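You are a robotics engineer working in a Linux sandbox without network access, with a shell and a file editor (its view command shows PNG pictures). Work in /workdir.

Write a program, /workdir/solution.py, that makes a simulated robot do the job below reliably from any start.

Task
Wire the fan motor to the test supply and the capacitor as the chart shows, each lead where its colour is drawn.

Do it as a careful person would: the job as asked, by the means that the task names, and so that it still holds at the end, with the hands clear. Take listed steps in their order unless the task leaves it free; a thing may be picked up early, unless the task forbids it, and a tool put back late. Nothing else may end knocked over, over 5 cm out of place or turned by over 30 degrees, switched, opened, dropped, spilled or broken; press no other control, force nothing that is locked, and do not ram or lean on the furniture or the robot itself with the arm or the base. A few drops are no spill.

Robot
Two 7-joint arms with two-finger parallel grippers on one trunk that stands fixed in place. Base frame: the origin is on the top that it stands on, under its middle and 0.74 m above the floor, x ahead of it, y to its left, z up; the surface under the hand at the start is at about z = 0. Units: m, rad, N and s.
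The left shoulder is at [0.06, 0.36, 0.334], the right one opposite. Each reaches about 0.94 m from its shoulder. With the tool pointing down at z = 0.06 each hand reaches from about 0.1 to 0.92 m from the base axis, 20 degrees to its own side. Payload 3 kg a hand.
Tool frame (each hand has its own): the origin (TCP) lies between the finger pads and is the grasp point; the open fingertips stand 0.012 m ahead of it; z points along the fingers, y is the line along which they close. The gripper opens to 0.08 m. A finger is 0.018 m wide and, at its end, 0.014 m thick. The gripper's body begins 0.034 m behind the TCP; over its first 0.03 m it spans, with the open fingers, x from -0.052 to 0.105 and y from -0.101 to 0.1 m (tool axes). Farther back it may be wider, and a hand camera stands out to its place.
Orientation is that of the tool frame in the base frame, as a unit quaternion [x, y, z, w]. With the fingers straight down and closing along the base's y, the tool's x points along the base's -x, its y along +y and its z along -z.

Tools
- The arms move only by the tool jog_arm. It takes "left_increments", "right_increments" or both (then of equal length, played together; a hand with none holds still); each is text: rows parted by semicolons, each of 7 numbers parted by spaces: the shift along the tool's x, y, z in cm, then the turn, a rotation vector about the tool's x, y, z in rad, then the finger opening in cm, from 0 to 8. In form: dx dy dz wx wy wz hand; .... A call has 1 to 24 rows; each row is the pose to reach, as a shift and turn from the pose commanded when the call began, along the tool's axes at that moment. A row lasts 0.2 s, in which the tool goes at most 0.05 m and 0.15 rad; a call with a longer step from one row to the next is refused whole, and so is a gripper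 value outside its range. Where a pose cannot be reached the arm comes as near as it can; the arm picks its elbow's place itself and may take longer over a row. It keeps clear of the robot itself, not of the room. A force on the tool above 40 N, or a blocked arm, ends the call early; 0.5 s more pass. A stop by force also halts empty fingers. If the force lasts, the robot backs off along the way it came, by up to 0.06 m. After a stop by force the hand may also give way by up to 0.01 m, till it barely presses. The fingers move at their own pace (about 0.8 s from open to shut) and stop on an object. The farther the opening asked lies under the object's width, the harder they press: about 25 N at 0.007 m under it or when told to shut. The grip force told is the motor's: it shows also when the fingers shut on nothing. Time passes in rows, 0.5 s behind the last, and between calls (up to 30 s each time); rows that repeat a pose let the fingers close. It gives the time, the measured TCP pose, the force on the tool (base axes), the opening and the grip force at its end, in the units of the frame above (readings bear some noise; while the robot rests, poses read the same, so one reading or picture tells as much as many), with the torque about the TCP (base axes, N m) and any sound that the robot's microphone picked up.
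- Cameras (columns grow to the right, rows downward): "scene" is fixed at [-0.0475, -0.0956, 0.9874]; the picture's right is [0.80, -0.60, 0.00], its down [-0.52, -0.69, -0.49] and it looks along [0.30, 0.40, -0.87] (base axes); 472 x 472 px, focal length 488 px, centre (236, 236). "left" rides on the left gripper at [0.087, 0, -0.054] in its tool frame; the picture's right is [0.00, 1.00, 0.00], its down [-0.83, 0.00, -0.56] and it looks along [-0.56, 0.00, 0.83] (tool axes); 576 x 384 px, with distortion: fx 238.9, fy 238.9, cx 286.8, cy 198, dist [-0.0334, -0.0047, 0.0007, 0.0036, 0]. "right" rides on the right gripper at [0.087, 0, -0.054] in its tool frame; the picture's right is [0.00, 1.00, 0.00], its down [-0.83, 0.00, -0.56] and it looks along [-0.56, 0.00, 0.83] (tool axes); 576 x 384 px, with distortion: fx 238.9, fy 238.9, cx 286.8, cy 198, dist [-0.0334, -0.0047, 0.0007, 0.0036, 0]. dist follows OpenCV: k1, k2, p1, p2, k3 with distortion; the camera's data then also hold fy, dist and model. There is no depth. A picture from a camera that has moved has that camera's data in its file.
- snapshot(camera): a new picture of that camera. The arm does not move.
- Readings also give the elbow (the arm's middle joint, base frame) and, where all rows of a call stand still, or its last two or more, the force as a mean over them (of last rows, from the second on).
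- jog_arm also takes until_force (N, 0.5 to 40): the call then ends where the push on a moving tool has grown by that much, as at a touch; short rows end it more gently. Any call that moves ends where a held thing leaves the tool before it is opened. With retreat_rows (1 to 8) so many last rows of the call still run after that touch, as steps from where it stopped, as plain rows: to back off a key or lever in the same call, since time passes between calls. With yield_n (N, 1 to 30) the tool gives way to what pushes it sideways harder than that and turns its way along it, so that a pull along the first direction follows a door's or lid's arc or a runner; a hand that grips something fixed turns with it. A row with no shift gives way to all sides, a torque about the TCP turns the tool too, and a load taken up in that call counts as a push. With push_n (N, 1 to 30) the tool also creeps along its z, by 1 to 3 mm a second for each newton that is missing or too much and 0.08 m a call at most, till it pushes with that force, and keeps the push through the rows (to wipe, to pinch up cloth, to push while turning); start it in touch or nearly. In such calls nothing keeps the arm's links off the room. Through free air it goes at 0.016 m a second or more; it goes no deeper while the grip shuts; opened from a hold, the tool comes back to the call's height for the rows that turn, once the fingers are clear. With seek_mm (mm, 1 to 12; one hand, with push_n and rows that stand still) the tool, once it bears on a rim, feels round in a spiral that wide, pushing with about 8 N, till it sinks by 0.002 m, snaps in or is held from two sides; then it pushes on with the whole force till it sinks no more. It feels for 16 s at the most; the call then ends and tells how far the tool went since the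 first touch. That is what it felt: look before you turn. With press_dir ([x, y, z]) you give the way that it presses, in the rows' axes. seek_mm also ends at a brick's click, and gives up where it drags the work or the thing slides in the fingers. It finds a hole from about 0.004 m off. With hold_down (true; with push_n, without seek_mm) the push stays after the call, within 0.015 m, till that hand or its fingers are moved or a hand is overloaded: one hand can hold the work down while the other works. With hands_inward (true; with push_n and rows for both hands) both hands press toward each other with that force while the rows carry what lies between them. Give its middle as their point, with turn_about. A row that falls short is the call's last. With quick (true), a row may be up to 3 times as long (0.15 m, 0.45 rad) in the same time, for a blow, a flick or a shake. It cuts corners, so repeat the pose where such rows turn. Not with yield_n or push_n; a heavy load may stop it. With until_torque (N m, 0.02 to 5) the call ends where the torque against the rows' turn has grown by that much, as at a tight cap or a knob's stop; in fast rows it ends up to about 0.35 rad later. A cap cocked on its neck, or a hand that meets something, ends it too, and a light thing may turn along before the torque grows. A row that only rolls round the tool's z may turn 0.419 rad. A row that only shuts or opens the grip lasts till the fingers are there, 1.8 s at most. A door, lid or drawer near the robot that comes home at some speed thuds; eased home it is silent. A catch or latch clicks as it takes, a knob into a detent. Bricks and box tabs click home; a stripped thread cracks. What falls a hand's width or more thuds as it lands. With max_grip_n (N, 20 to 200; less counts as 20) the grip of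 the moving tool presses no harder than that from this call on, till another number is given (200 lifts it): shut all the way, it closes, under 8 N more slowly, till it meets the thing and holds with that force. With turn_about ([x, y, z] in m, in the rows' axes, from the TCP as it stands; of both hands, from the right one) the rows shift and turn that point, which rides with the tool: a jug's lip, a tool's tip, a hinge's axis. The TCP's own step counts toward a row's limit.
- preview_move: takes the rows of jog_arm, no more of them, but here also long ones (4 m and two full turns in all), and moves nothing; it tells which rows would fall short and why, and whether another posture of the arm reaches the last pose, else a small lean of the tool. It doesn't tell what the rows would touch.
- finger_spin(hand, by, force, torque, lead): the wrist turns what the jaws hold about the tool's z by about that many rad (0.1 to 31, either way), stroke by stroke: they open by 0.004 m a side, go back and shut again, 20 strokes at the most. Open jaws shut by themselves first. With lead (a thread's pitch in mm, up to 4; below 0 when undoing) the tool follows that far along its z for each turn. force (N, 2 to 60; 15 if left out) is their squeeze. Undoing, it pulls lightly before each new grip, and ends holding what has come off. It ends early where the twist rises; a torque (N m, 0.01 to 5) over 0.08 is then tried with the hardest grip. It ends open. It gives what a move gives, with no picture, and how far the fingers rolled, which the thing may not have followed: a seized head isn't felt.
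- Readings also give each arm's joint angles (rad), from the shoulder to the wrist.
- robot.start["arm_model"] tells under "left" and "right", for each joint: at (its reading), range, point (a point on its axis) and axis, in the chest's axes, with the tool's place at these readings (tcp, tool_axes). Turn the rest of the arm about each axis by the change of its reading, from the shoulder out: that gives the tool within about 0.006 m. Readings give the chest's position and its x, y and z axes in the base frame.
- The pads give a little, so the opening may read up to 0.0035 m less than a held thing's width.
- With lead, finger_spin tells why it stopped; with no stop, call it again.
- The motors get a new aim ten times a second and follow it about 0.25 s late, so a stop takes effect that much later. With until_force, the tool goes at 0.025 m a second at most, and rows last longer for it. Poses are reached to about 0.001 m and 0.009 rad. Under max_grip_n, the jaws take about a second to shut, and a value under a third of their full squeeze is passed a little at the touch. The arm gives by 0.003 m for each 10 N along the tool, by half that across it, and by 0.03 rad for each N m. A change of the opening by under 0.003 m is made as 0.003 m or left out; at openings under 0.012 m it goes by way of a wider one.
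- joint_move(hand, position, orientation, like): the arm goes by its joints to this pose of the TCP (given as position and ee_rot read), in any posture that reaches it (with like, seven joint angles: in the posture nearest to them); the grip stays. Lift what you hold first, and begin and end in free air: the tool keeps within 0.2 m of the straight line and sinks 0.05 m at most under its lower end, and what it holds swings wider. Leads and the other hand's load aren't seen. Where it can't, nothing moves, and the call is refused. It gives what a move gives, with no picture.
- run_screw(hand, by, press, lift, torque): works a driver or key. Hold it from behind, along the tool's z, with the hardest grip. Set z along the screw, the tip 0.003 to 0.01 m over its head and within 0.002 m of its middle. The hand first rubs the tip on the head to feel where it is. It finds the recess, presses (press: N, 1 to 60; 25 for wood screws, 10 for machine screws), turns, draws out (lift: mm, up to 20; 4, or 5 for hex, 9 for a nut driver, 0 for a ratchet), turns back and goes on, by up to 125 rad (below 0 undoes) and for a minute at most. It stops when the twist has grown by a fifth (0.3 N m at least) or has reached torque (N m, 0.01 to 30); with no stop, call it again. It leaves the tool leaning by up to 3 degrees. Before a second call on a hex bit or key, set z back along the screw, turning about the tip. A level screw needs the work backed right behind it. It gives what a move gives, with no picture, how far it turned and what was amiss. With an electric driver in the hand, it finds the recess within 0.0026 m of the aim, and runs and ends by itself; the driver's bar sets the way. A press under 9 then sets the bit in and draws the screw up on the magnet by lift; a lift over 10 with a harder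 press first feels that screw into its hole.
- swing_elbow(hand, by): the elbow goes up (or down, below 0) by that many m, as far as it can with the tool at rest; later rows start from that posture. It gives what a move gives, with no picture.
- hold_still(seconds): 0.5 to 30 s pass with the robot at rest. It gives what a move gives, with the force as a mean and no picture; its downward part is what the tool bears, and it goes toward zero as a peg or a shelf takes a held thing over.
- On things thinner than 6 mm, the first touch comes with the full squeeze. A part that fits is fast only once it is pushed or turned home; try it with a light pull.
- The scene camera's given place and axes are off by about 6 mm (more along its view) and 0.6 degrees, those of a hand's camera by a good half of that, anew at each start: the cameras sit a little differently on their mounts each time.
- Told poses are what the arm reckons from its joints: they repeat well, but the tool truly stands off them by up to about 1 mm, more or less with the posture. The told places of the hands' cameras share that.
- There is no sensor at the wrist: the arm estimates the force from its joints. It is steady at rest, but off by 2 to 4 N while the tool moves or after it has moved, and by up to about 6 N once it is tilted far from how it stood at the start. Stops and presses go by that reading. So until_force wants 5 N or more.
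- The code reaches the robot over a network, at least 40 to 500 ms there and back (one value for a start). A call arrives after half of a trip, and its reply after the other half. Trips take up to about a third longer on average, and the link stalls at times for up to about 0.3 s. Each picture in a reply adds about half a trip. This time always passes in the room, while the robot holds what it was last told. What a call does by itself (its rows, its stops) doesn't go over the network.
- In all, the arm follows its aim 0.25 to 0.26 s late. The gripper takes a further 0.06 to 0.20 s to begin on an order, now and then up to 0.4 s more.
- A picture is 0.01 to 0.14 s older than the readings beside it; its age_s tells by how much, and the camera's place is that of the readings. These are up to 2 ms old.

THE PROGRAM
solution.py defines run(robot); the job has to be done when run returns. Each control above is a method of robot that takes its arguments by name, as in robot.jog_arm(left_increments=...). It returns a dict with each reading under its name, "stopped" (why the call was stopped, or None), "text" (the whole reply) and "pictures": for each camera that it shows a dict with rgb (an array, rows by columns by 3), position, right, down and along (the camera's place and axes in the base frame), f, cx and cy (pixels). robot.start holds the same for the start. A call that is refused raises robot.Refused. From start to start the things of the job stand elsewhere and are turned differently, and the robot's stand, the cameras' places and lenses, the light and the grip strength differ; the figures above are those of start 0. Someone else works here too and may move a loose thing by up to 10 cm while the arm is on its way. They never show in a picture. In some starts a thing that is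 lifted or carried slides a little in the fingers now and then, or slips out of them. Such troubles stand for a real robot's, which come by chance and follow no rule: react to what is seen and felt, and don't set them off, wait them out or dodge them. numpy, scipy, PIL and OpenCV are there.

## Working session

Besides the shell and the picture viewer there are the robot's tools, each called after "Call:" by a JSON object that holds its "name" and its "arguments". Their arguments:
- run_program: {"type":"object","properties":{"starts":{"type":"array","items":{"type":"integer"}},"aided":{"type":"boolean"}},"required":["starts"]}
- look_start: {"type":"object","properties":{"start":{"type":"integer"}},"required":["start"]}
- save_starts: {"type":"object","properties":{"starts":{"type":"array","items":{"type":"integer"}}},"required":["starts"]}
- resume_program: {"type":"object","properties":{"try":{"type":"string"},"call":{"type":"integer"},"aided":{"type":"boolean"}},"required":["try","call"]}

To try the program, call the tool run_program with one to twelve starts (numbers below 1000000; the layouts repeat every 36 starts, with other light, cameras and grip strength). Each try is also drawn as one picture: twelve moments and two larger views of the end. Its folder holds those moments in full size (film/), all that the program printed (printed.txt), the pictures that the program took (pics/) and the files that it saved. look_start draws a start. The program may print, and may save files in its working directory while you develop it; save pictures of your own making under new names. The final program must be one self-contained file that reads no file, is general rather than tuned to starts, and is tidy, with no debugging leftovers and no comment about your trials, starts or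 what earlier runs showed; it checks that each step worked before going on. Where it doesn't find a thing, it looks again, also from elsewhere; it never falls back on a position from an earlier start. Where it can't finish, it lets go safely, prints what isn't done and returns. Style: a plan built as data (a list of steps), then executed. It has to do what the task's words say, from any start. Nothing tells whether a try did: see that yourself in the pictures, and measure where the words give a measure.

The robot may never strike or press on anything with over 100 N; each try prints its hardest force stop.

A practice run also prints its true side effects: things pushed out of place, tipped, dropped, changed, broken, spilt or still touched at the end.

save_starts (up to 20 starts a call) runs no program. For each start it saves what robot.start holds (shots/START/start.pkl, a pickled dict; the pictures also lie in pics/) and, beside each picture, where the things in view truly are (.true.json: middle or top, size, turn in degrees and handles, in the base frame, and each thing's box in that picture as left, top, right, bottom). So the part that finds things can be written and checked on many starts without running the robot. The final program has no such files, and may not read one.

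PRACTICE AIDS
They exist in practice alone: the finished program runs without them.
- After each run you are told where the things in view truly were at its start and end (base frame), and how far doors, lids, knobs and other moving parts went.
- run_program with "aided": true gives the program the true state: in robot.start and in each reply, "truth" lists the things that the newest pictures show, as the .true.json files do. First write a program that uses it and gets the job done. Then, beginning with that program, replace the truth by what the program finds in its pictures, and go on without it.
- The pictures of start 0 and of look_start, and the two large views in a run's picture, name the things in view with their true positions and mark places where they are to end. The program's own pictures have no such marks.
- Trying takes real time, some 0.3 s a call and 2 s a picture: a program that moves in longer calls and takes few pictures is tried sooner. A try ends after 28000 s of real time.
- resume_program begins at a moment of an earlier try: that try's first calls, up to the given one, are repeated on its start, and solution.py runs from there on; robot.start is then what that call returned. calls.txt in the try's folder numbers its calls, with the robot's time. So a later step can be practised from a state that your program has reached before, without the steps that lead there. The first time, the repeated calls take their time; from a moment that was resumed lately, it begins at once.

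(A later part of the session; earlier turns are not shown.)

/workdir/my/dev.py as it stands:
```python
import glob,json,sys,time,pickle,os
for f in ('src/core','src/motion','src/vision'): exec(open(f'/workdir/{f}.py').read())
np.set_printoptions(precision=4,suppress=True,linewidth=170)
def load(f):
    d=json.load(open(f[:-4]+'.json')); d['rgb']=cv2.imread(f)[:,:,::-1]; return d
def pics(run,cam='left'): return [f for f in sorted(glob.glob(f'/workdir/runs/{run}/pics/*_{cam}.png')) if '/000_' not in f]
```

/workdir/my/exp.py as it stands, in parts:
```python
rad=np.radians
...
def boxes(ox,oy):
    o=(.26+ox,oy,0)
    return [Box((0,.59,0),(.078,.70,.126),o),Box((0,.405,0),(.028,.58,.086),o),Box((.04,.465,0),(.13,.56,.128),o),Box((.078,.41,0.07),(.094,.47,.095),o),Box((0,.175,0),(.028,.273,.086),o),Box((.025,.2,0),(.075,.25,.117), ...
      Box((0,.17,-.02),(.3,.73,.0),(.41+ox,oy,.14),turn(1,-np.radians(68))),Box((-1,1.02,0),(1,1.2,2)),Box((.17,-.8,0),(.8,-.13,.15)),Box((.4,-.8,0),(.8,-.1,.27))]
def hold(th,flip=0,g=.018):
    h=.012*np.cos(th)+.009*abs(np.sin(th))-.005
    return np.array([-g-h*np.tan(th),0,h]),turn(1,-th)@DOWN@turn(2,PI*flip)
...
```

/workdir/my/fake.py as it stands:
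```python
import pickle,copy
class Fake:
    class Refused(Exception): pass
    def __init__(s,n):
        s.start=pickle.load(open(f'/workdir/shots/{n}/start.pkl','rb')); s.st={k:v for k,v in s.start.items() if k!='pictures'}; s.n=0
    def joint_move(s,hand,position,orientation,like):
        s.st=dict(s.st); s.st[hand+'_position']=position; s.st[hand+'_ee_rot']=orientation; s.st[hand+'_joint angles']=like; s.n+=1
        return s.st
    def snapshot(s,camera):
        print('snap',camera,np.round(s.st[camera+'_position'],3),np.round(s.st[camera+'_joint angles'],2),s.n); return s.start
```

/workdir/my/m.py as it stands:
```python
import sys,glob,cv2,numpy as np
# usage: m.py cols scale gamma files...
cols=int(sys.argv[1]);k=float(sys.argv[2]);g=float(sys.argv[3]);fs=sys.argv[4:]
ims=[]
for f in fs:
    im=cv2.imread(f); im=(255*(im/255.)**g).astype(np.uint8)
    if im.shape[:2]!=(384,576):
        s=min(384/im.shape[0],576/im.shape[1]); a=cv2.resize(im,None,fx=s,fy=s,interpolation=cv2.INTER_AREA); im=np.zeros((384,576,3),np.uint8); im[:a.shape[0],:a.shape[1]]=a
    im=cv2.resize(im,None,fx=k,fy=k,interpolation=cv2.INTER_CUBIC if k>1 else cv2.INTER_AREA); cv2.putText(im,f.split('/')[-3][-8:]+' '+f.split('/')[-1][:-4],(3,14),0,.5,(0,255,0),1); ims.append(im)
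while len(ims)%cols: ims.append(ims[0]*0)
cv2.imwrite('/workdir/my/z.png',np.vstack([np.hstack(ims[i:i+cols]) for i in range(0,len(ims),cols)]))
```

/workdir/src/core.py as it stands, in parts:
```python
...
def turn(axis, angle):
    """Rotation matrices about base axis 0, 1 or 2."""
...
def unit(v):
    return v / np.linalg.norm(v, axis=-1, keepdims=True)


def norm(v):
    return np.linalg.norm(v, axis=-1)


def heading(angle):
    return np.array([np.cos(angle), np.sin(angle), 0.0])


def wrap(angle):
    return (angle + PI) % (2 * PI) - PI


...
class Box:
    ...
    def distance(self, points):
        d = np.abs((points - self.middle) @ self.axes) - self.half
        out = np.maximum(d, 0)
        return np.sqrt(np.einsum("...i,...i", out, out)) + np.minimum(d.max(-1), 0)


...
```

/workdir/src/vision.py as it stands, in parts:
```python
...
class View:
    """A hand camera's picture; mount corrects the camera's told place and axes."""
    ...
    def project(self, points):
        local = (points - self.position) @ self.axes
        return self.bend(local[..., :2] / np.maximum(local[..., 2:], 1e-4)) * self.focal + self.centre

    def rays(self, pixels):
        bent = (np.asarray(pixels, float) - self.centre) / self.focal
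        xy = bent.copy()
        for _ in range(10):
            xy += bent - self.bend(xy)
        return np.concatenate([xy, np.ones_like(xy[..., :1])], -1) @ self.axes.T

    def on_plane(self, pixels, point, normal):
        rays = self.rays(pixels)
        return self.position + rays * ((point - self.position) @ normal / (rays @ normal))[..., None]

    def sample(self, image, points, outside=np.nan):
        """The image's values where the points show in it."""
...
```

```bash
cd /workdir
cat > my/t.py <<'EOF'
exec(open('/workdir/my/dev.py').read()); exec(open('/workdir/my/fake.py').read()); exec(open('/workdir/my/exp.py').read())
L=[l for l in pickle.load(open('/workdir/my/oracle.pkl','rb')) if not isinstance(l,str)]
def boxpts(lo,hi,n=7):
    return np.stack(np.meshgrid(*[np.linspace(a,b,n) for a,b in zip(lo,hi)]),-1).reshape(-1,3)
parts={'block':boxpts((-.052,-.018,-.075),(-.03,.018,-.04)),'cam':boxpts((.072,-.014,-.07),(.103,.014,-.038)),'body':boxpts((-.02,-.1,-.09),(.02,.1,-.034),21),
 'l7':np.array([(.045*np.cos(a),.045*np.sin(a),z) for a in np.arange(0,6.28,.1) for z in np.linspace(-.17,-.1,8)])}
best={}
for h,y,flip,th,ph,d,tx in L:
    ok='every row' in tx or 'another posture' in tx
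    k=(h,y,flip,th,ph); lo,hi=best.get(k,(None,None))
    if ok: lo=d if lo is None else max(lo,d)
    else: hi=d if hi is None else min(hi,d)
    best[k]=lo,hi
for k,(lo,hi) in best.items():
    if lo and hi and k[1] in(.43,.38,.295) and k[0]=='left':
        h,y,flip,th,ph=k
        t,R=hold(rad(th),flip,0); P=turn(0,rad(ph)); p=np.array([.26-(lo+hi)/2,y,.042])+P@t; R=P@R
        s=''
        for n,pts in parts.items():
            w=p+pts@R.T; r=norm(w[:,:2]-[.06,.36]); i=r.argmin(); s+=' %s %3d(z%3d,a%4d)'%(n,r[i]*1000,w[i,2]*1000,np.degrees(np.arctan2(w[i,1]-.36,w[i,0]-.06)))
        print(y,flip,'%2d %3d'%(th,ph),s)
EOF
OMP_NUM_THREADS=1 python my/t.py
```

```text
0.43 0  0 -45  block 165(z 87,a  33) cam  92(z 83,a  86) body  93(z141,a  17) l7 145(z140,a  58)
0.43 0  0 -40  block 165(z 89,a  31) cam  88(z 85,a  84) body  93(z137,a  12) l7 139(z144,a  55)
0.43 0  0 -30  block 167(z 91,a  27) cam  81(z 87,a  78) body  98(z127,a   2) l7 129(z150,a  47)
0.43 0  0 -20  block 189(z 92,a  21) cam  84(z 89,a  59) body 126(z141,a   0) l7 136(z151,a  37)
0.43 0  0 -10  block 207(z 91,a  16) cam  91(z 88,a  44) body 148(z104,a   0) l7 145(z151,a  27)
0.43 0 10 -45  block 173(z 92,a  33) cam  81(z 71,a  79) body 100(z139,a  15) l7 140(z136,a  58)
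0.43 0 10 -40  block 177(z 94,a  30) cam  80(z 72,a  74) body 105(z148,a  15) l7 137(z140,a  53)
0.43 0 10 -30  block 190(z 96,a  25) cam  83(z 73,a  59) body 118(z173,a  14) l7 137(z143,a  44)
0.43 0 10 -20  block 203(z130,a  24) cam  90(z 73,a  47) body 134(z164,a   3) l7 141(z144,a  35)
0.43 0 18 -45  block 197(z 94,a  29) cam  83(z 61,a  56) body 124(z165,a  24) l7 147(z128,a  51)
0.43 0 18 -40  block 197(z 96,a  27) cam  83(z 61,a  54) body 122(z174,a  24) l7 143(z131,a  49)
0.43 0 18 -30  block 202(z128,a  29) cam  88(z 60,a  46) body 126(z168,a  12) l7 140(z134,a  42)
0.43 0 25 -45  block 208(z111,a  33) cam  88(z 52,a  43) body 131(z171,a  26) l7 148(z119,a  48)
0.43 1  0 -45  block 106(z 87,a  57) cam 202(z 83,a  26) body  93(z141,a  17) l7 145(z141,a  57)
0.43 1  0 -40  block 104(z 89,a  55) cam 203(z 85,a  25) body  93(z137,a  12) l7 139(z145,a  54)
0.43 1  0 -30  block 102(z 91,a  49) cam 206(z 87,a  22) body  98(z127,a   2) l7 129(z149,a  48)
0.43 1  0 -20  block  97(z 92,a  44) cam 206(z 89,a  20) body 101(z141,a   0) l7 117(z152,a  41)
0.43 1  0 -10  block  95(z 91,a  39) cam 208(z 88,a  17) body 106(z104,a   0) l7 109(z152,a  34)
0.43 1  0   0  block  96(z124,a  32) cam 213(z119,a  15) body 113(z139,a   0) l7 106(z219,a  28)
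0.43 1  0  10  block 106(z119,a  20) cam 227(z115,a  10) body 131(z 94,a   0) l7 111(z214,a  14)
0.43 1  0  20  block 107(z112,a  13) cam 230(z109,a   7) body 136(z116,a   0) l7 111(z207,a   3)
0.43 1  0  30  block 100(z104,a   7) cam 224(z101,a   4) body 131(z103,a   0) l7 106(z159,a   0)
0.43 1  0  40  block 101(z 93,a   1) cam 225(z 91,a   2) body 133(z109,a   0) l7 108(z122,a   0)
0.43 1  0  45  block 101(z 87,a   0) cam 225(z 86,a   1) body 133(z 69,a   0) l7 108(z119,a  -2)
0.43 1 10 -45  block 103(z 82,a  55) cam 207(z 93,a  29) body  95(z139,a  16) l7 137(z137,a  59)
0.43 1 10 -40  block 103(z 83,a  51) cam 210(z 95,a  27) body  98(z144,a  14) l7 133(z138,a  57)
0.43 1 10 -30  block 102(z 84,a  45) cam 212(z 99,a  24) body  99(z173,a  17) l7 123(z144,a  49)
0.43 1 10 -20  block 101(z 84,a  40) cam 212(z131,a  24) body  99(z164,a   4) l7 113(z147,a  41)
0.43 1 10 -10  block 117(z117,a  33) cam 232(z132,a  17) body 126(z149,a  -1) l7 121(z213,a  36)
0.43 1 10   0  block 100(z115,a  31) cam 215(z131,a  15) body 114(z135,a   0) l7  94(z211,a  29)
0.43 1 10  10  block 101(z110,a  23) cam 219(z128,a  10) body 122(z125,a   2) l7  89(z205,a  16)
0.43 1 10  40  block 103(z 86,a   5) cam 226(z101,a   0) body 131(z107,a   0) l7  99(z167,a -15)
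0.43 1 10  45  block 103(z 81,a   3) cam 226(z 98,a   0) body 131(z101,a  -1) l7 101(z144,a -13)
0.43 1 20 -45  block 101(z 75,a  50) cam 212(z101,a  30) body  97(z157,a  26) l7 129(z128,a  61)
0.43 1 20 -40  block 102(z 75,a  46) cam 214(z104,a  29) body  96(z170,a  29) l7 125(z131,a  57)
0.43 1 20 -30  block 105(z 76,a  40) cam 215(z135,a  30) body  97(z167,a  16) l7 118(z136,a  49)
0.43 1 20 -20  block 106(z106,a  44) cam 214(z140,a  25) body 100(z158,a   3) l7 111(z165,a  47)
0.43 1 30 -45  block 101(z 67,a  43) cam 213(z127,a  39) body  93(z167,a  35) l7 120(z119,a  60)
0.43 1 30 -40  block 105(z 71,a  42) cam 214(z132,a  36) body  93(z165,a  27) l7 118(z122,a  55)
0.43 1 30 -30  block 110(z 93,a  45) cam 218(z141,a  30) body 100(z159,a  12) l7 116(z133,a  48)
0.43 1 30 -20  block 114(z 94,a  37) cam 221(z146,a  24) body 110(z149,a   1) l7 106(z187,a  54)
0.43 1 38 -45  block 108(z 77,a  47) cam 218(z129,a  39) body  97(z161,a  29) l7 118(z108,a  56)
0.43 1 38 -40  block 112(z 81,a  45) cam 221(z134,a  35) body 101(z158,a  21) l7 119(z110,a  50)
0.38 0  0 -45  block 212(z 87,a  10) cam  86(z 83,a  28) body 158(z163,a   0) l7 160(z129,a  31)
0.38 1  0 -45  block  95(z 87,a  25) cam 214(z 83,a  11) body 118(z163,a   0) l7 127(z134,a  38)
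0.38 1  0 -40  block  96(z 89,a  22) cam 216(z 85,a  10) body 121(z126,a   0) l7 124(z138,a  34)
0.38 1  0 -30  block  98(z 91,a  16) cam 220(z 87,a   7) body 126(z107,a   0) l7 119(z144,a  28)
0.38 1  0 -20  block  98(z 92,a  11) cam 221(z 89,a   5) body 128(z104,a   0) l7 114(z147,a  21)
0.38 1  0 -10  block  99(z 91,a   6) cam 223(z 88,a   3) body 131(z101,a   0) l7 111(z149,a  14)
0.38 1  0   0  block 101(z124,a   1) cam 225(z119,a   1) body 133(z139,a   0) l7 110(z219,a   7)
0.38 1  0  10  block 101(z 86,a   0) cam 225(z100,a   0) body 133(z 97,a   0) l7 108(z147,a   0)
0.38 1  0  20  block 101(z 97,a   0) cam 225(z110,a   0) body 133(z126,a   0) l7 109(z143,a  -7)
0.38 1  0  30  block 101(z111,a   0) cam 225(z 94,a   0) body 133(z116,a   0) l7 112(z138,a -14)
0.38 1  0  40  block 101(z 94,a   0) cam 225(z 89,a   0) body 133(z 96,a   0) l7 117(z131,a -19)
0.38 1  0  45  block 101(z 87,a   0) cam 225(z 83,a   0) body 133(z147,a   0) l7 120(z125,a -23)
0.38 1 10 -45  block  97(z 82,a  20) cam 220(z 96,a  14) body 115(z178,a   7) l7 120(z126,a  39)
0.38 1 10 -40  block  99(z 83,a  18) cam 221(z107,a  14) body 117(z177,a   1) l7 117(z130,a  36)
0.38 1 10 -30  block  99(z 99,a  19) cam 219(z126,a  13) body 119(z163,a  -1) l7 110(z138,a  28)
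0.38 1 10 -20  block 106(z116,a  15) cam 229(z131,a   9) body 132(z150,a  -1) l7 114(z188,a  27)
0.38 1 10   0  block 110(z115,a   1) cam 233(z131,a   1) body 139(z135,a   0) l7 102(z210,a   7)
0.38 1 10  30  block 103(z114,a   0) cam 226(z126,a  -3) body 131(z138,a   0) l7 107(z159,a -18)
0.38 1 10  40  block 101(z109,a  -7) cam 225(z119,a  -6) body 129(z145,a   0) l7 110(z125,a -18)
0.38 1 10  45  block 102(z106,a -10) cam 226(z115,a  -8) body 129(z157,a   1) l7 112(z120,a -21)
0.38 1 20 -45  block  97(z 90,a  26) cam 217(z122,a  21) body 108(z174,a   5) l7 110(z118,a  39)
0.38 1 20 -40  block  97(z101,a  28) cam 216(z127,a  19) body 110(z172,a   0) l7 108(z122,a  35)
0.38 1 20 -30  block  99(z104,a  20) cam 219(z135,a  15) body 118(z152,a   1) l7 105(z164,a  37)
0.38 1 30 -45  block  99(z 89,a  24) cam 217(z127,a  23) body 110(z167,a   2) l7 106(z115,a  38)
0.295 0  0  20  block 215(z 92,a -17) cam  99(z 89,a -42) body 156(z127,a   0) l7 159(z149,a -30)
0.295 0  0  30  block 202(z 91,a -21) cam  93(z 87,a -53) body 138(z129,a   0) l7 155(z147,a -38)
0.295 0  0  40  block 194(z 89,a -24) cam  93(z 85,a -62) body 127(z137,a  -6) l7 157(z142,a -44)
0.295 0  0  45  block 182(z 87,a -27) cam  91(z 83,a -71) body 113(z141,a -11) l7 154(z138,a -51)
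0.295 0 10  40  block 208(z 94,a -24) cam  93(z 72,a -50) body 140(z165,a -15) l7 157(z135,a -44)
0.295 0 10  45  block 205(z 92,a -25) cam  92(z 71,a -54) body 137(z151,a -13) l7 160(z130,a -47)
0.295 1  0 -45  block 101(z 91,a   0) cam 225(z 86,a   0) body 133(z 78,a   0) l7 109(z118,a   4)
0.295 1  0 -40  block 101(z 93,a   0) cam 225(z 91,a  -1) body 133(z 88,a   0) l7 108(z125,a   1)
0.295 1  0 -30  block 102(z104,a  -4) cam 226(z101,a  -3) body 133(z 74,a   0) l7 108(z161,a   0)
0.295 1  0 -20  block 111(z112,a -10) cam 234(z109,a  -6) body 141(z103,a   0) l7 116(z207,a   0)
0.295 1  0 -10  block 104(z119,a -18) cam 226(z115,a  -9) body 131(z123,a   0) l7 110(z214,a -12)
0.295 1  0   0  block 103(z124,a -27) cam 221(z119,a -13) body 123(z139,a   2) l7 112(z219,a -23)
0.295 1  0  10  block 100(z 91,a -33) cam 216(z 88,a -15) body 116(z134,a   0) l7 115(z151,a -31)
0.295 1  0  20  block 101(z 92,a -38) cam 214(z 89,a -18) body 111(z127,a   0) l7 122(z151,a -38)
0.295 1  0  30  block 100(z 91,a -46) cam 207(z 87,a -21) body 101(z129,a   0) l7 127(z150,a -45)
0.295 1  0  40  block 103(z 89,a -51) cam 205(z 85,a -23) body  97(z137,a  -8) l7 138(z143,a -52)
0.295 1  0  45  block 105(z 87,a -54) cam 205(z 83,a -25) body  96(z141,a -13) l7 143(z139,a -55)
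0.295 1 10 -45  block 103(z 81,a   0) cam 226(z105,a   0) body 131(z108,a   0) l7 103(z137,a  12)
0.295 1 10 -40  block 103(z 86,a  -2) cam 226(z104,a   0) body 131(z107,a   1) l7 100(z170,a  16)
0.295 1 10 -30  block 113(z 96,a  -6) cam 236(z112,a  -1) body 141(z113,a   0) l7 104(z190,a   7)
0.295 1 10 -10  block 103(z110,a -19) cam 223(z128,a  -9) body 126(z125,a   0) l7  93(z205,a -15)
0.295 1 10   0  block 104(z115,a -26) cam 221(z131,a -13) body 122(z135,a   2) l7  98(z210,a -27)
0.295 1 10  10  block 112(z117,a -32) cam 228(z132,a -17) body 124(z148,a  -1) l7 116(z213,a -35)
0.295 1 10  20  block 102(z 84,a -36) cam 215(z131,a -22) body 104(z164,a  -1) l7 114(z146,a -40)
0.295 1 10  30  block 101(z 84,a -42) cam 213(z 99,a -22) body 100(z173,a -14) l7 121(z145,a -47)
0.295 1 10  40  block 101(z 83,a -48) cam 210(z 95,a -25) body  99(z150,a -14) l7 130(z139,a -54)
0.295 1 10  45  block 102(z 82,a -51) cam 209(z 93,a -27) body  98(z141,a -13) l7 135(z135,a -57)
0.295 1 20  20  block 102(z106,a -42) cam 212(z140,a -23) body 100(z158,a   0) l7 107(z165,a -45)
0.295 1 20  30  block 102(z 76,a -38) cam 212(z135,a -28) body  95(z167,a -13) l7 114(z134,a -49)
0.295 1 20  40  block 100(z 75,a -43) cam 214(z112,a -29) body  96(z172,a -27) l7 122(z132,a -54)
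0.295 1 20  45  block 101(z 75,a -46) cam 214(z101,a -29) body  99(z163,a -26) l7 127(z129,a -57)
0.295 1 30  20  block 105(z 94,a -37) cam 212(z146,a -24) body 103(z149,a   1) l7  98(z187,a -56)
0.295 1 30  45  block 115(z 74,a -38) cam 228(z127,a -34) body 109(z167,a -26) l7 128(z113,a -53)
0.295 1 38  30  block 107(z 83,a -39) cam 213(z143,a -30) body 100(z151,a  -7) l7 106(z154,a -58)
```

```bash
cd /workdir
for i in 0 1 2 3 4 6 7 8 9 10 11 5; do ls runs/007_start$i/pics/*_left.png | grep -v 000_ | head -1; done > /tmp/l.txt; python my/m.py 3 0.9 0.8 $(cat /tmp/l.txt)
```

```text
(no output)
```

View /workdir/my/z.png

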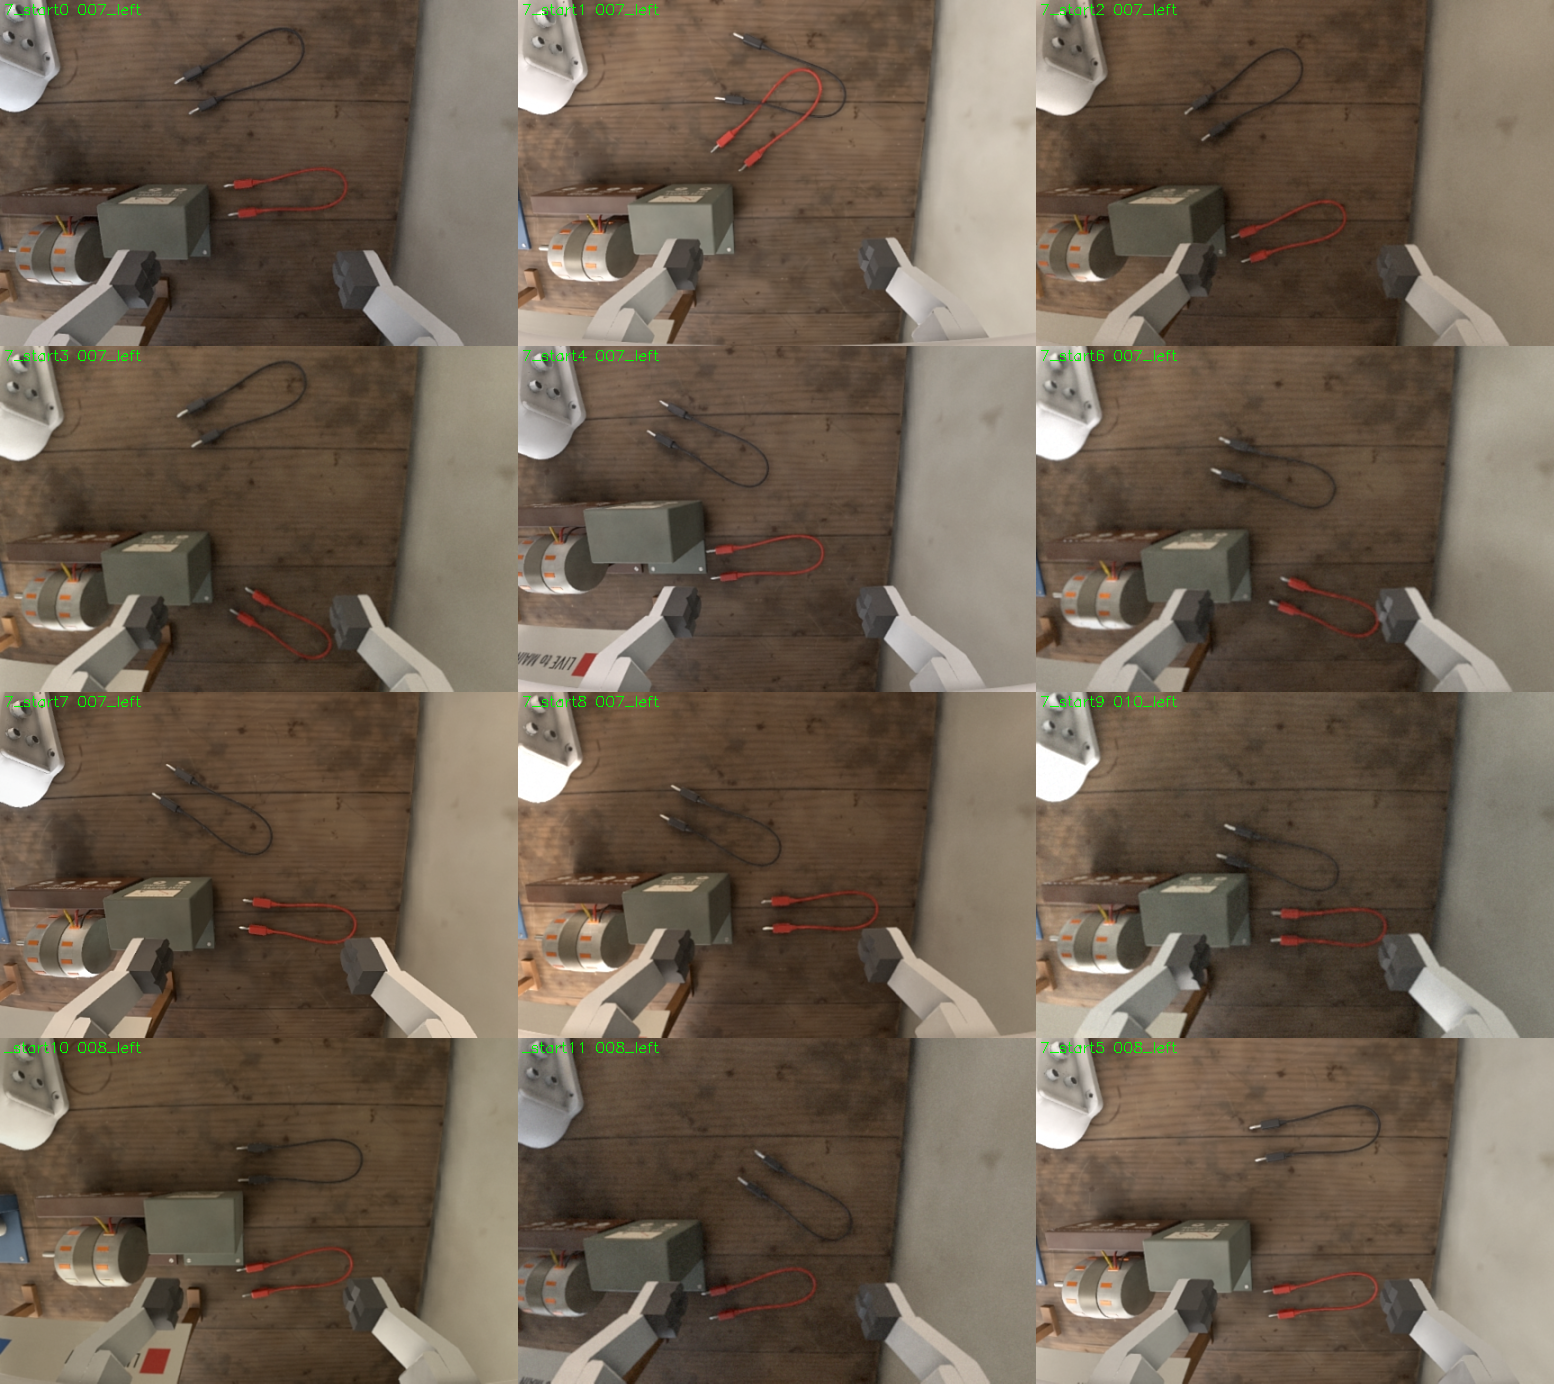

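```bash
cd /workdir; P=runs/008_start5/pics; python my/m.py 3 0.9 0.8 $P/011_left.png $P/013_left.png $P/016_left.png $P/026_left.png $P/034_left.png $P/046_left.png $(for i in 0 1 3; do ls runs/007_start$i/pics/*_left.png | tail -1; done) $(for i in 0 1 3; do ls runs/007_start$i/pics/*_right.png | tail -1; done)
```

```text
(no output)
```

View /workdir/my/z.png

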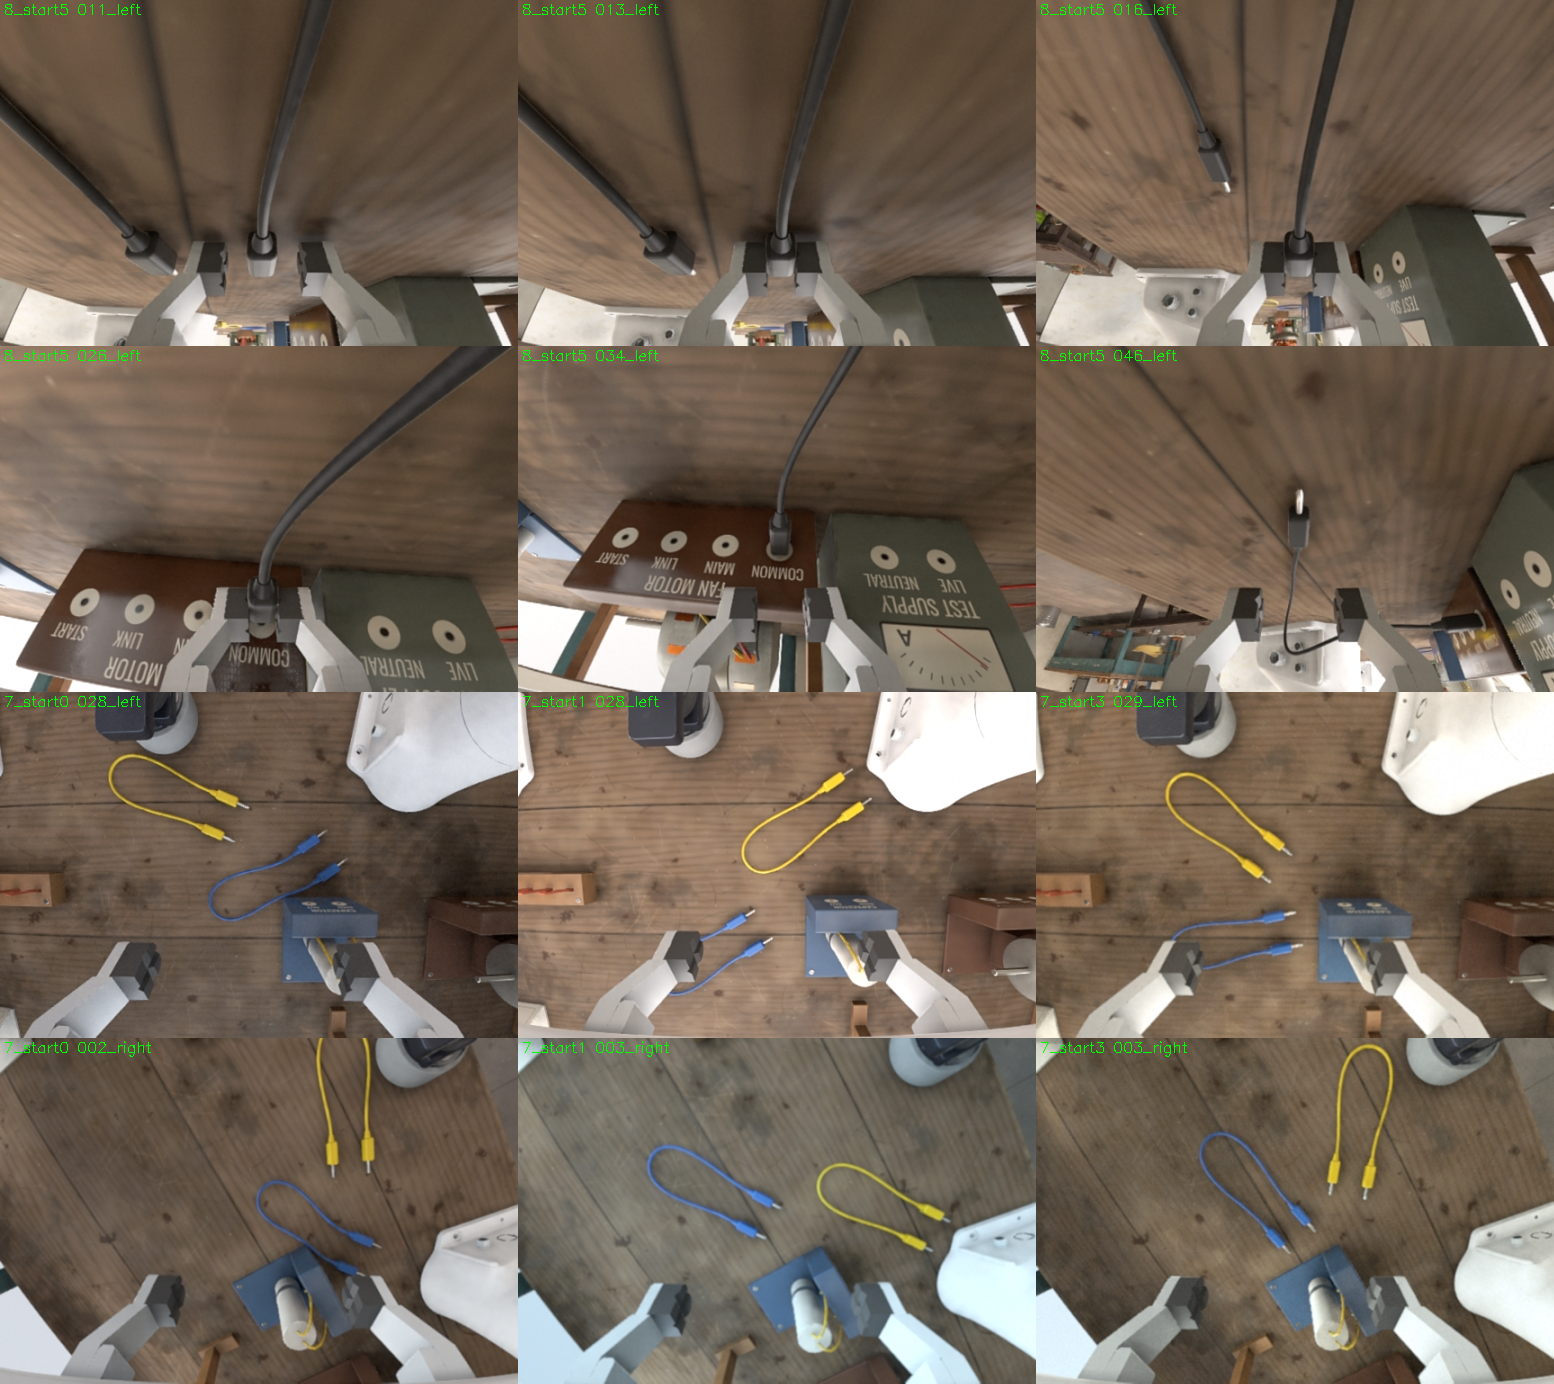

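```bash
cd /workdir; ls runs/007_start0/pics | head -30 | tr '\n' ' '; cat >> my/dev.py <<'EOF'
def truth_plugs(n):
    out={}
    for f in glob.glob(f'/workdir/shots/{n%36}/pics/*.true.json')+glob.glob(f'/workdir/runs/007_start{n}/pics/*.true.json'):
        for t in json.load(open(f))['things']:
            if t['name'].endswith(' plug') and 'yaw' in t:
                d=heading(np.radians(t['yaw']+90)); out[tuple(np.round(t['centre'][:2],2))]=(t['name'].split()[0],np.array(t['centre'])*[1,1,0]+[0,0,.0065]+.012*d,np.arctan2(d[1],d[0]))
    return list(out.values())
EOF
cat > my/t.py <<'EOF'
exec(open('/workdir/my/dev.py').read())
res={}
for n in range(12):
    T=truth_plugs(n); print(n,len(T),end='; ')
    fs=pics(f'007_start{n}'); 
    for f in [fs[0],fs[-1]]+pics(f'007_start{n}','right'):
        v=View(load(f)); c=v.rgb+4
        F=np.stack([np.log(c.sum(-1)),np.log(c[...,0]/c[...,1]),np.log(c[...,2]/c[...,1])],-1)
        x,y=np.meshgrid(np.arange(-.05,.5,.004),np.arange(-.1,1,.004)); P=np.stack([x,y,0*x],-1)
        P=P[((y<.17)|(y>.74))]; w=v.sample(F,P); w=w[~np.isnan(w[:,0])]; m=np.median(w,0)
        res.setdefault('woodabs',[]).append(m); res.setdefault('wood5',[]).append(np.percentile(w-m,10,axis=0));res.setdefault('wood95',[]).append(np.percentile(w-m,90,axis=0))
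        for col,p,yaw in T:
            d=heading(yaw); px=v.project(p)
            if not (20<px[0]<556 and 10<px[1]<260): continue
            res.setdefault(col,[]).append(np.median(v.sample(F,p+[0,0,.005]-d*np.linspace(.006,.022,6)[:,None]),0)-m)
            s=v.sample(F,(p+d*np.linspace(.006,.014,4)[:,None])[:,None]+np.cross(EZ,d)*np.linspace(-.006,.006,13)[:,None]).reshape(-1,3)
            res.setdefault('pin',[]).append(s[s[:,0].argmax()]-m)
print()
for k,r in res.items(): print(k,len(r),*[np.percentile(r,q,axis=0).round(2) for q in (3,15,50,85,97)])
EOF
OMP_NUM_THREADS=1 python my/t.py
```

```text
000_left.json 000_left.png 000_right.json 000_right.png 000_scene.json 000_scene.png 002_right.json 002_right.png 007_left.json 007_left.png 009_left.json 009_left.png 012_left.json 012_left.png 014_left.json 014_left.png 020_left.json 020_left.png 024_left.json 024_left.png 028_left.json 028_left.png 0 6; 1 8; 2 6; 3 6; 4 5; 5 6; 6 8; 7 4; 8 8; 9 2; 10 5; 11 6; 
woodabs 36 [ 4.93  0.17 -0.39] [ 5.01  0.2  -0.34] [ 5.4   0.25 -0.27] [ 5.61  0.28 -0.21] [ 5.75  0.33 -0.19]
wood5 36 [-0.4  -0.22 -0.07] [-0.36 -0.21 -0.06] [-0.28 -0.06 -0.05] [-0.24 -0.04 -0.04] [-0.2  -0.03 -0.04]
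wood95 36 [0.15 0.03 0.05] [0.16 0.03 0.06] [0.21 0.04 0.08] [0.26 0.05 0.24] [0.3  0.05 0.3 ]
red 10 [0.23 0.73 0.06] [0.24 0.82 0.07] [0.29 0.91 0.09] [0.4  0.97 0.13] [0.43 1.   0.17]
pin 87 [ 0.35 -0.24  0.12] [ 0.55 -0.22  0.16] [ 0.88 -0.19  0.2 ] [ 1.14 -0.15  0.24] [ 1.27 -0.13  0.26]
yellow 32 [ 0.42 -0.2  -1.67] [ 0.45 -0.06 -1.59] [ 0.62 -0.01 -1.41] [ 0.67  0.01 -1.14] [ 0.76  0.02 -0.79]
blue 33 [-0.12 -0.87  0.69] [ 0.11 -0.82  0.74] [ 0.29 -0.76  0.79] [ 0.38 -0.69  0.81] [ 0.53 -0.55  0.83]
black 12 [-0.26 -0.2   0.08] [-0.22 -0.19  0.14] [-0.16 -0.18  0.24] [-0.03 -0.09  0.25] [ 0.05 -0.05  0.26]
```

```bash
cd /workdir; cat > src/leads.py <<'EOF'


# ---------------------------------------------------------------- leads

COLOURS = ("red", "black", "yellow", "blue")
PIN, BODY, BOOT, HALF = 0.018, 0.028, 0.014, 0.0065
BENCH = np.array([[-0.1, -0.16], [0.62, 1.0]])

# The outline of a plug's body, pin along x: points (x, y), their outward normals and their weights.
OUTLINE = np.array([(-x, s * HALF, 0, s, 1) for x in np.linspace(0.003, BODY - 0.003, 6) for s in (-1, 1)]
                   + [(0, y, 1, 0, 1.5) for y in (-0.004, 0, 0.004)]
                   + [(-BODY, y, -1, 0, 1) for y in (-0.006, 0.006)])


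def ramp(value, low, high):
    return np.clip((value - low) / (high - low), 0, 1)


def on_bench(points):
    return ((points[..., :2] > BENCH[0]) & (points[..., :2] < BENCH[1])).all(-1)


def tints(view):
    """Log brightness, redness and blueness of each pixel."""
    rgb = cv2.GaussianBlur(view.rgb, (0, 0), 0.6) + 4
    return np.log(np.stack([rgb.sum(-1), rgb[..., 0] / rgb[..., 1], rgb[..., 2] / rgb[..., 1]], -1))


def colour_maps(view):
    """How much each pixel looks like each lead, judged against the bench's wood; "light" is its brightness."""
    tint = tints(view)
    pixels = np.stack(np.meshgrid(np.arange(0, tint.shape[1], 6), np.arange(0, tint.shape[0], 6)), -1)
    sparse = tint[::6, ::6]
    wood = (on_bench(view.on_plane(pixels, np.zeros(3), EZ)) & (view.rays(pixels)[..., 2] < -0.3)
            & (np.abs(sparse[..., 1] - sparse[..., 2] - 0.55) < 0.3))
    light, red, blue = np.moveaxis(tint - np.median(sparse[wood] if wood.any() else sparse[0], 0), -1, 0)
    cold = blue - red
    maps = {"red": ramp(red + np.minimum(blue, 0), 0.2, 0.7),
            "yellow": ramp(-blue - np.maximum(red, 0), 0.2, 0.9),
            "blue": ramp(cold, 0.6, 1.2),
            "black": ramp(cold, 0.08, 0.36) * ramp(cold, 0.95, 0.7) * ramp(light, 0.6, 0.2),
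            "light": light}
    return {name: image.astype(np.float32) for name, image in maps.items()}


def place(spots, points):
    """Points given in a plug's frame, for plugs that lie at spots (x, y, yaw)."""
    cos, sin = np.cos(spots[..., 2:]), np.sin(spots[..., 2:])
    x, y = spots[..., :1] + cos * points[:, 0] - sin * points[:, 1], spots[..., 1:2] + sin * points[:, 0] + cos * points[:, 1]
    return np.stack([x, y, np.full_like(x, HALF)], -1)


def outline_match(view, image, spots, blur):
    """How well the edges of a colour follow the outlines of plugs at the spots."""
    edge = place(spots, OUTLINE)
    normal = place(spots, OUTLINE[:, :2] + OUTLINE[:, 2:4]) - edge
    edge[..., 2] -= HALF * np.sign(np.einsum("...i,...i", normal, view.position - edge))
    step = sum(view.sample(image, edge - normal * d, 0.0) - view.sample(image, edge + normal * d, 1.0)
               for d in (blur, 2 * blur))
    return step @ OUTLINE[:, 4] / (2 * OUTLINE[:, 4].sum())


def pin_match(view, light, spots):
    """How much a bright pin stands out before plugs at the spots."""
    points = np.array([(x, y) for x in (0.008, 0.011, 0.014) for y in (-0.0055, -0.001, 0, 0.001, 0.0055)])
    values = view.sample(light, place(spots, points), 0.0).reshape(spots.shape[:-1] + (3, 5))
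    return ramp((values[..., 1:4].max(-1) - np.maximum(values[..., 0], values[..., 4])).mean(-1), 0.0, 0.4)


def grid(*spans):
    return np.stack(np.meshgrid(*spans, indexing="ij"), -1).reshape(-1, len(spans))


def fit_plug(view, maps, colour, middle):
    """The spot of the plug whose body lies about the middle, and how well it matches."""
    blur = max(0.001, 0.9 * norm(view.position - np.r_[middle, 0]) / view.focal[0])
    x, y, yaw = grid(np.arange(-0.009, 0.01, 0.003) + BODY / 2, (-0.002, 0, 0.002), np.arange(36) * PI / 18).T
    spots = np.stack([middle[0] + x * np.cos(yaw) - y * np.sin(yaw), middle[1] + x * np.sin(yaw) + y * np.cos(yaw), yaw], 1)
    cable = np.array([(-BODY - 0.004, 0), (-BODY - 0.009, 0)])
    rough = (outline_match(view, maps[colour], spots, max(blur, 0.0015)) + 0.25 * pin_match(view, maps["light"], spots)
             + 0.25 * view.sample(maps[colour], place(spots, cable), 0.0).mean(-1))
    spot = spots[rough.argmax()]
    for size in (1, 0.5, 0.25, 0.12):
        spots = spot + grid(*[np.arange(-2, 3)] * 3) * [0.0012, 0.0012, 0.06] * size
        match = outline_match(view, maps[colour], spots, blur)
        spot = spots[match.argmax()]
    return spot, match.max(), pin_match(view, maps["light"], spot), view.sample(maps[colour], place(spot, cable), 0.0).mean()


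def find_plugs(view, maps, colour, hidden, count=14):
    """The plugs of a colour that lie on the bench, best first; hidden tells the places that can't be seen."""
    x, y = np.meshgrid(np.arange(*BENCH[:, 0], 0.002), np.arange(*BENCH[:, 1], 0.002), indexing="ij")
    points = np.stack([x, y, np.full_like(x, HALF)], -1)
    image = view.sample(maps[colour], points, 0.0) * (unit(view.position - points)[..., 2] > 0.45)
    thick = cv2.GaussianBlur(image.astype(np.float32), (0, 0), 2)
    thick -= 0.7 * cv2.GaussianBlur(image.astype(np.float32), (0, 0), 7)
    peaks = np.argwhere((thick == ndimage.maximum_filter(thick, 9)) & (thick > 0.15))
    peaks = peaks[~hidden(points[peaks[:, 0], peaks[:, 1]])]
    plugs = []
    for i, j in sorted(peaks, key=lambda peak: -thick[tuple(peak)])[:count]:
        plugs.append(fit_plug(view, maps, colour, points[i, j, :2]))
    return sorted(plugs, key=lambda plug: -plug[1] - .3 * plug[2])
EOF
sed -i "s#'src/vision')#'src/vision','src/leads')#" my/dev.py
cat >> my/dev.py <<'EOF'
OFFS={**{n:(0,0) for n in range(36)},4:(-.05,-.05),32:(-.05,0),10:(-.05,.05),27:(-.05,.05),29:(-.05,.05),2:(0,-.05),11:(0,-.05),25:(0,-.05)}
def draw(v,items,name=None,k=1):
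    im=(255*(v.rgb/255)**.8).astype(np.uint8)[:,:,::-1].copy()
    if k!=1: im=cv2.resize(im,None,fx=k,fy=k,interpolation=cv2.INTER_CUBIC)
    for spot,txt in items:
        P=(v.project(place(spot,np.array([(.018,0),(0,0),(0,.0065),(-.028,.0065),(-.028,-.0065),(0,-.0065),(0,0)])))+.5)*k-.5
        cv2.polylines(im,[np.round(P*8).astype(np.int32)],False,(0,255,0),1,cv2.LINE_AA,3); cv2.putText(im,txt,tuple(int(a) for a in P[0]+6),0,.35,(255,255,255),1)
    if name: cv2.putText(im,name,(3,12),0,.45,(0,255,255),1)
    return im
def sheet(ims,cols,f='/workdir/my/z.png'):
    ims=list(ims)
    while len(ims)%cols: ims.append(ims[0]*0)
    cv2.imwrite(f,np.vstack([np.hstack(ims[i:i+cols]) for i in range(0,len(ims),cols)]))
EOF
cat > my/t.py <<'EOF'
exec(open('/workdir/my/dev.py').read()); exec(open('/workdir/my/exp.py').read())
for n in range(12):
    T=truth_plugs(n); B=boxes(*OFFS[n])[:7]
    fs=pics(f'007_start{n}'); 
    for f,cols in [(fs[0],('red','black')),(fs[-1],('yellow','blue'))]:
        v=View(load(f)); t0=time.time(); M=colour_maps(v)
        def hidden(P):
            L=P[:,None]+(v.position-P)[:,None]*np.linspace(0,.9,40)[:,None]
            return np.min([b.distance(L).min(1) for b in B],0)<0
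        for c in cols:
            R=find_plugs(v,M,c,hidden); s=''
            for spot,m,pin,cab in R[:3]:
                e=[(norm(p[:2]-spot[:2]),p[:2]-spot[:2],wrap(y-spot[2])) for cc,p,y in T if cc==c]; e=min(e,key=lambda a:a[0]) if e else (9,)
                s+=' | %.2f %.2f %.2f'%(m,pin,cab)+(' e%4.1f,%4.1f,%3.0f'%(*(e[1]*1000),np.degrees(e[2])) if e[0]<.02 else ' '*15)
            print(n,c[:4].ljust(4),s)
print(time.time()-t0)
EOF
OMP_NUM_THREADS=1 python my/t.py
```

```text
0 red   | 0.78 1.00 1.00 e-3.2, 6.7, -1 | 0.77 1.00 1.00 e-2.9, 6.6,  0 | 0.37 0.05 0.38               
0 blac  | 0.73 1.00 0.82                | 0.70 0.00 0.64                | 0.53 0.00 1.00               
0 yell  | 0.64 0.97 1.00 e 1.3, 8.0, -1 | 0.33 1.00 0.70                | 0.61 0.00 0.98 e 1.9, 6.6,-10
0 blue  | 0.87 1.00 1.00 e-1.6, 5.8, -1 | 0.85 1.00 1.00 e-3.4, 5.7, -0 | 0.28 0.83 0.67               
1 red   | 0.81 1.00 1.00 e-1.7,-3.7, -2 | 0.75 1.00 1.00 e-2.2,-3.4, -2 | 0.31 0.75 0.81               
1 blac  | 0.73 1.00 0.92 e-4.4,-1.7, -3 | 0.62 0.00 0.50 e-8.1,-1.3, -8 | 0.59 0.00 0.22               
1 yell  | 0.68 1.00 1.00 e-4.6, 2.0,  4 | 0.61 1.00 1.00 e-1.3, 2.7, -1 | 0.29 1.00 0.85               
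1 blue  | 0.74 1.00 1.00 e-1.9, 0.2,  1 | 0.72 1.00 0.90 e-2.0,-0.3,  5 | 0.22 0.84 0.45               
2 red   | 0.78 1.00 1.00 e-4.2,-4.8,  3 | 0.76 0.43 1.00                | 0.29 1.00 0.95               
2 blac  | 0.60 1.00 0.78 e-5.3,-6.6, -5 | 0.57 0.05 0.80 e-6.0,-6.6, -6 | 0.36 0.31 0.72               
2 yell  | 0.61 1.00 0.95                | 0.65 0.00 1.00 e-1.3,-1.2, -2 | 0.28 1.00 0.85               
2 blue  | 0.85 1.00 1.00 e-4.6,-1.6,  1 | 0.83 1.00 1.00 e-3.8,-1.5,  1 | 0.28 0.81 0.30               
3 red   | 0.78 1.00 1.00 e-7.5, 4.8, -3 | 0.76 1.00 1.00 e-7.1, 4.0, -3 | 0.44 0.00 0.71               
3 blac  | 0.71 1.00 0.71 e-5.1, 4.6, -5 | 0.64 0.00 0.72 e-5.8, 3.4, -8 | 0.52 0.00 1.00               
3 yell  | 0.60 1.00 1.00                | 0.60 1.00 1.00                | 0.33 1.00 0.77               
3 blue  | 0.76 1.00 1.00 e-5.8, 6.7,  4 | 0.74 1.00 0.97 e-6.4, 6.6,  6 | 0.27 0.93 0.54               
4 red   | 0.78 1.00 1.00 e 1.4,-5.5,  2 | 0.71 1.00 1.00 e 2.8,-5.6,  4 | 0.35 0.00 0.66               
4 blac  | 0.76 1.00 0.93                | 0.76 1.00 0.93                | 0.76 1.00 0.97               
4 yell  | 0.77 1.00 0.97                | 0.63 1.00 1.00 e-3.1,-0.7,  4 | 0.29 1.00 0.60               
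4 blue  | 0.60 1.00 1.00 e 1.8,-1.8,  2 | 0.60 0.14 1.00 e 3.4,-3.6, -3 | 0.23 0.63 0.54               
5 red   | 0.77 1.00 1.00 e 0.3,-4.8,  2 | 0.76 1.00 1.00 e-1.2,-4.5,  1 | 0.21 0.64 0.00               
5 blac  | 0.72 1.00 0.96 e-1.1,-2.3, -1 | 0.63 1.00 0.69 e-2.3,-4.5, -5 | 0.63 1.00 0.71 e-2.4,-4.5, -5
5 yell  | 0.74 1.00 0.98                | 0.58 0.00 0.99                | 0.26 1.00 0.28               
5 blue  | 0.62 0.63 0.94 e 0.2,-2.5, -5 | 0.64 0.41 0.91 e 0.7,-2.9, -5 | 0.22 0.83 0.46               
6 red   | 0.71 1.00 1.00 e-2.4,-1.3, -3 | 0.68 1.00 1.00 e-2.3,-1.2,  0 | 0.40 0.00 0.16               
6 blac  | 0.80 1.00 0.96 e-4.2, 0.4, -3 | 0.77 0.00 0.97 e-4.9, 0.2, -7 | 0.54 0.26 0.67               
6 yell  | 0.63 1.00 0.85 e-0.3,-0.9, -1 | 0.64 0.88 0.63 e-0.0,-0.1, -1 | 0.20 1.00 0.85               
6 blue  | 0.67 0.62 1.00 e 0.0,-1.6, -3 | 0.55 0.00 0.85 e 0.8,-1.8, -6 | 0.28 0.34 0.70               
7 red   | 0.81 1.00 1.00                | 0.79 1.00 1.00                | 0.28 0.86 0.00               
7 blac  | 0.82 1.00 1.00                | 0.78 1.00 1.00                | 0.55 0.10 1.00               
7 yell  | 0.72 1.00 1.00 e 1.0, 0.9,  2 | 0.33 1.00 0.76                | 0.32 1.00 0.31               
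7 blue  | 0.73 0.66 1.00 e-0.8,-1.1, -3 | 0.70 0.12 1.00 e 0.1,-1.0, -5 | 0.29 0.61 0.70               
8 red   | 0.74 1.00 1.00 e 3.9, 0.6, -0 | 0.71 1.00 1.00 e 3.6, 0.6,  1 | 0.30 1.00 0.00               
8 blac  | 0.76 1.00 1.00 e 1.9, 1.1,  3 | 0.75 1.00 1.00 e 2.3, 1.0,  1 | 0.53 0.00 1.00               
8 yell  | 0.68 0.00 0.80 e 4.7, 3.0,  1 | 0.52 0.00 0.75 e 6.2, 3.4, -4 | 0.17 1.00 0.00               
8 blue  | 0.71 1.00 0.89 e 2.6, 1.5,  6 | 0.67 1.00 0.55 e 3.5, 1.7,  7 | 0.26 0.49 0.58               
9 red   | 0.72 1.00 1.00 e 1.1, 0.7,  1 | 0.71 1.00 1.00 e 1.1, 0.5,  1 | 0.70 1.00 1.00 e 1.5, 0.9,  2
9 blac  | 0.67 1.00 1.00                | 0.71 0.65 0.91                | 0.49 0.15 0.97               
9 yell  | 0.69 0.56 0.86                | 0.66 0.00 1.00                | 0.28 0.86 0.84               
9 blue  | 0.80 1.00 1.00                | 0.66 1.00 1.00                | 0.31 0.89 1.00               
10 red   | 0.78 1.00 1.00 e 1.9,-5.7,  3 | 0.74 1.00 1.00                | 0.43 0.00 0.61               
10 blac  | 0.51 1.00 0.82                | 0.46 1.00 0.74                | 0.50 0.28 1.00               
10 yell  | 0.72 1.00 0.99 e 0.3,-2.1, -0 | 0.55 1.00 0.98 e 1.6,-2.9,  5 | 0.31 1.00 0.11               
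10 blue  | 0.85 1.00 1.00 e 0.7,-3.1, -1 | 0.78 1.00 1.00 e 1.1,-2.9,  1 | 0.31 0.95 0.00               
11 red   | 0.62 0.77 0.97 e 2.5, 1.2,  3 | 0.67 0.58 0.99 e 2.2, 0.0,  2 | 0.62 0.72 0.97 e 2.5, 1.1,  4
11 blac  | 0.75 1.00 1.00                | 0.73 1.00 0.96                | 0.43 0.48 1.00               
11 yell  | 0.74 1.00 0.97 e 1.9, 0.3,  1 | 0.68 1.00 1.00 e 1.5, 0.5,  2 | 0.28 1.00 0.08               
11 blue  | 0.79 1.00 0.95 e-0.2, 2.9,  5 | 0.74 1.00 1.00 e 0.3, 3.8,  3 | 0.36 1.00 0.00               
0.23445439338684082
```

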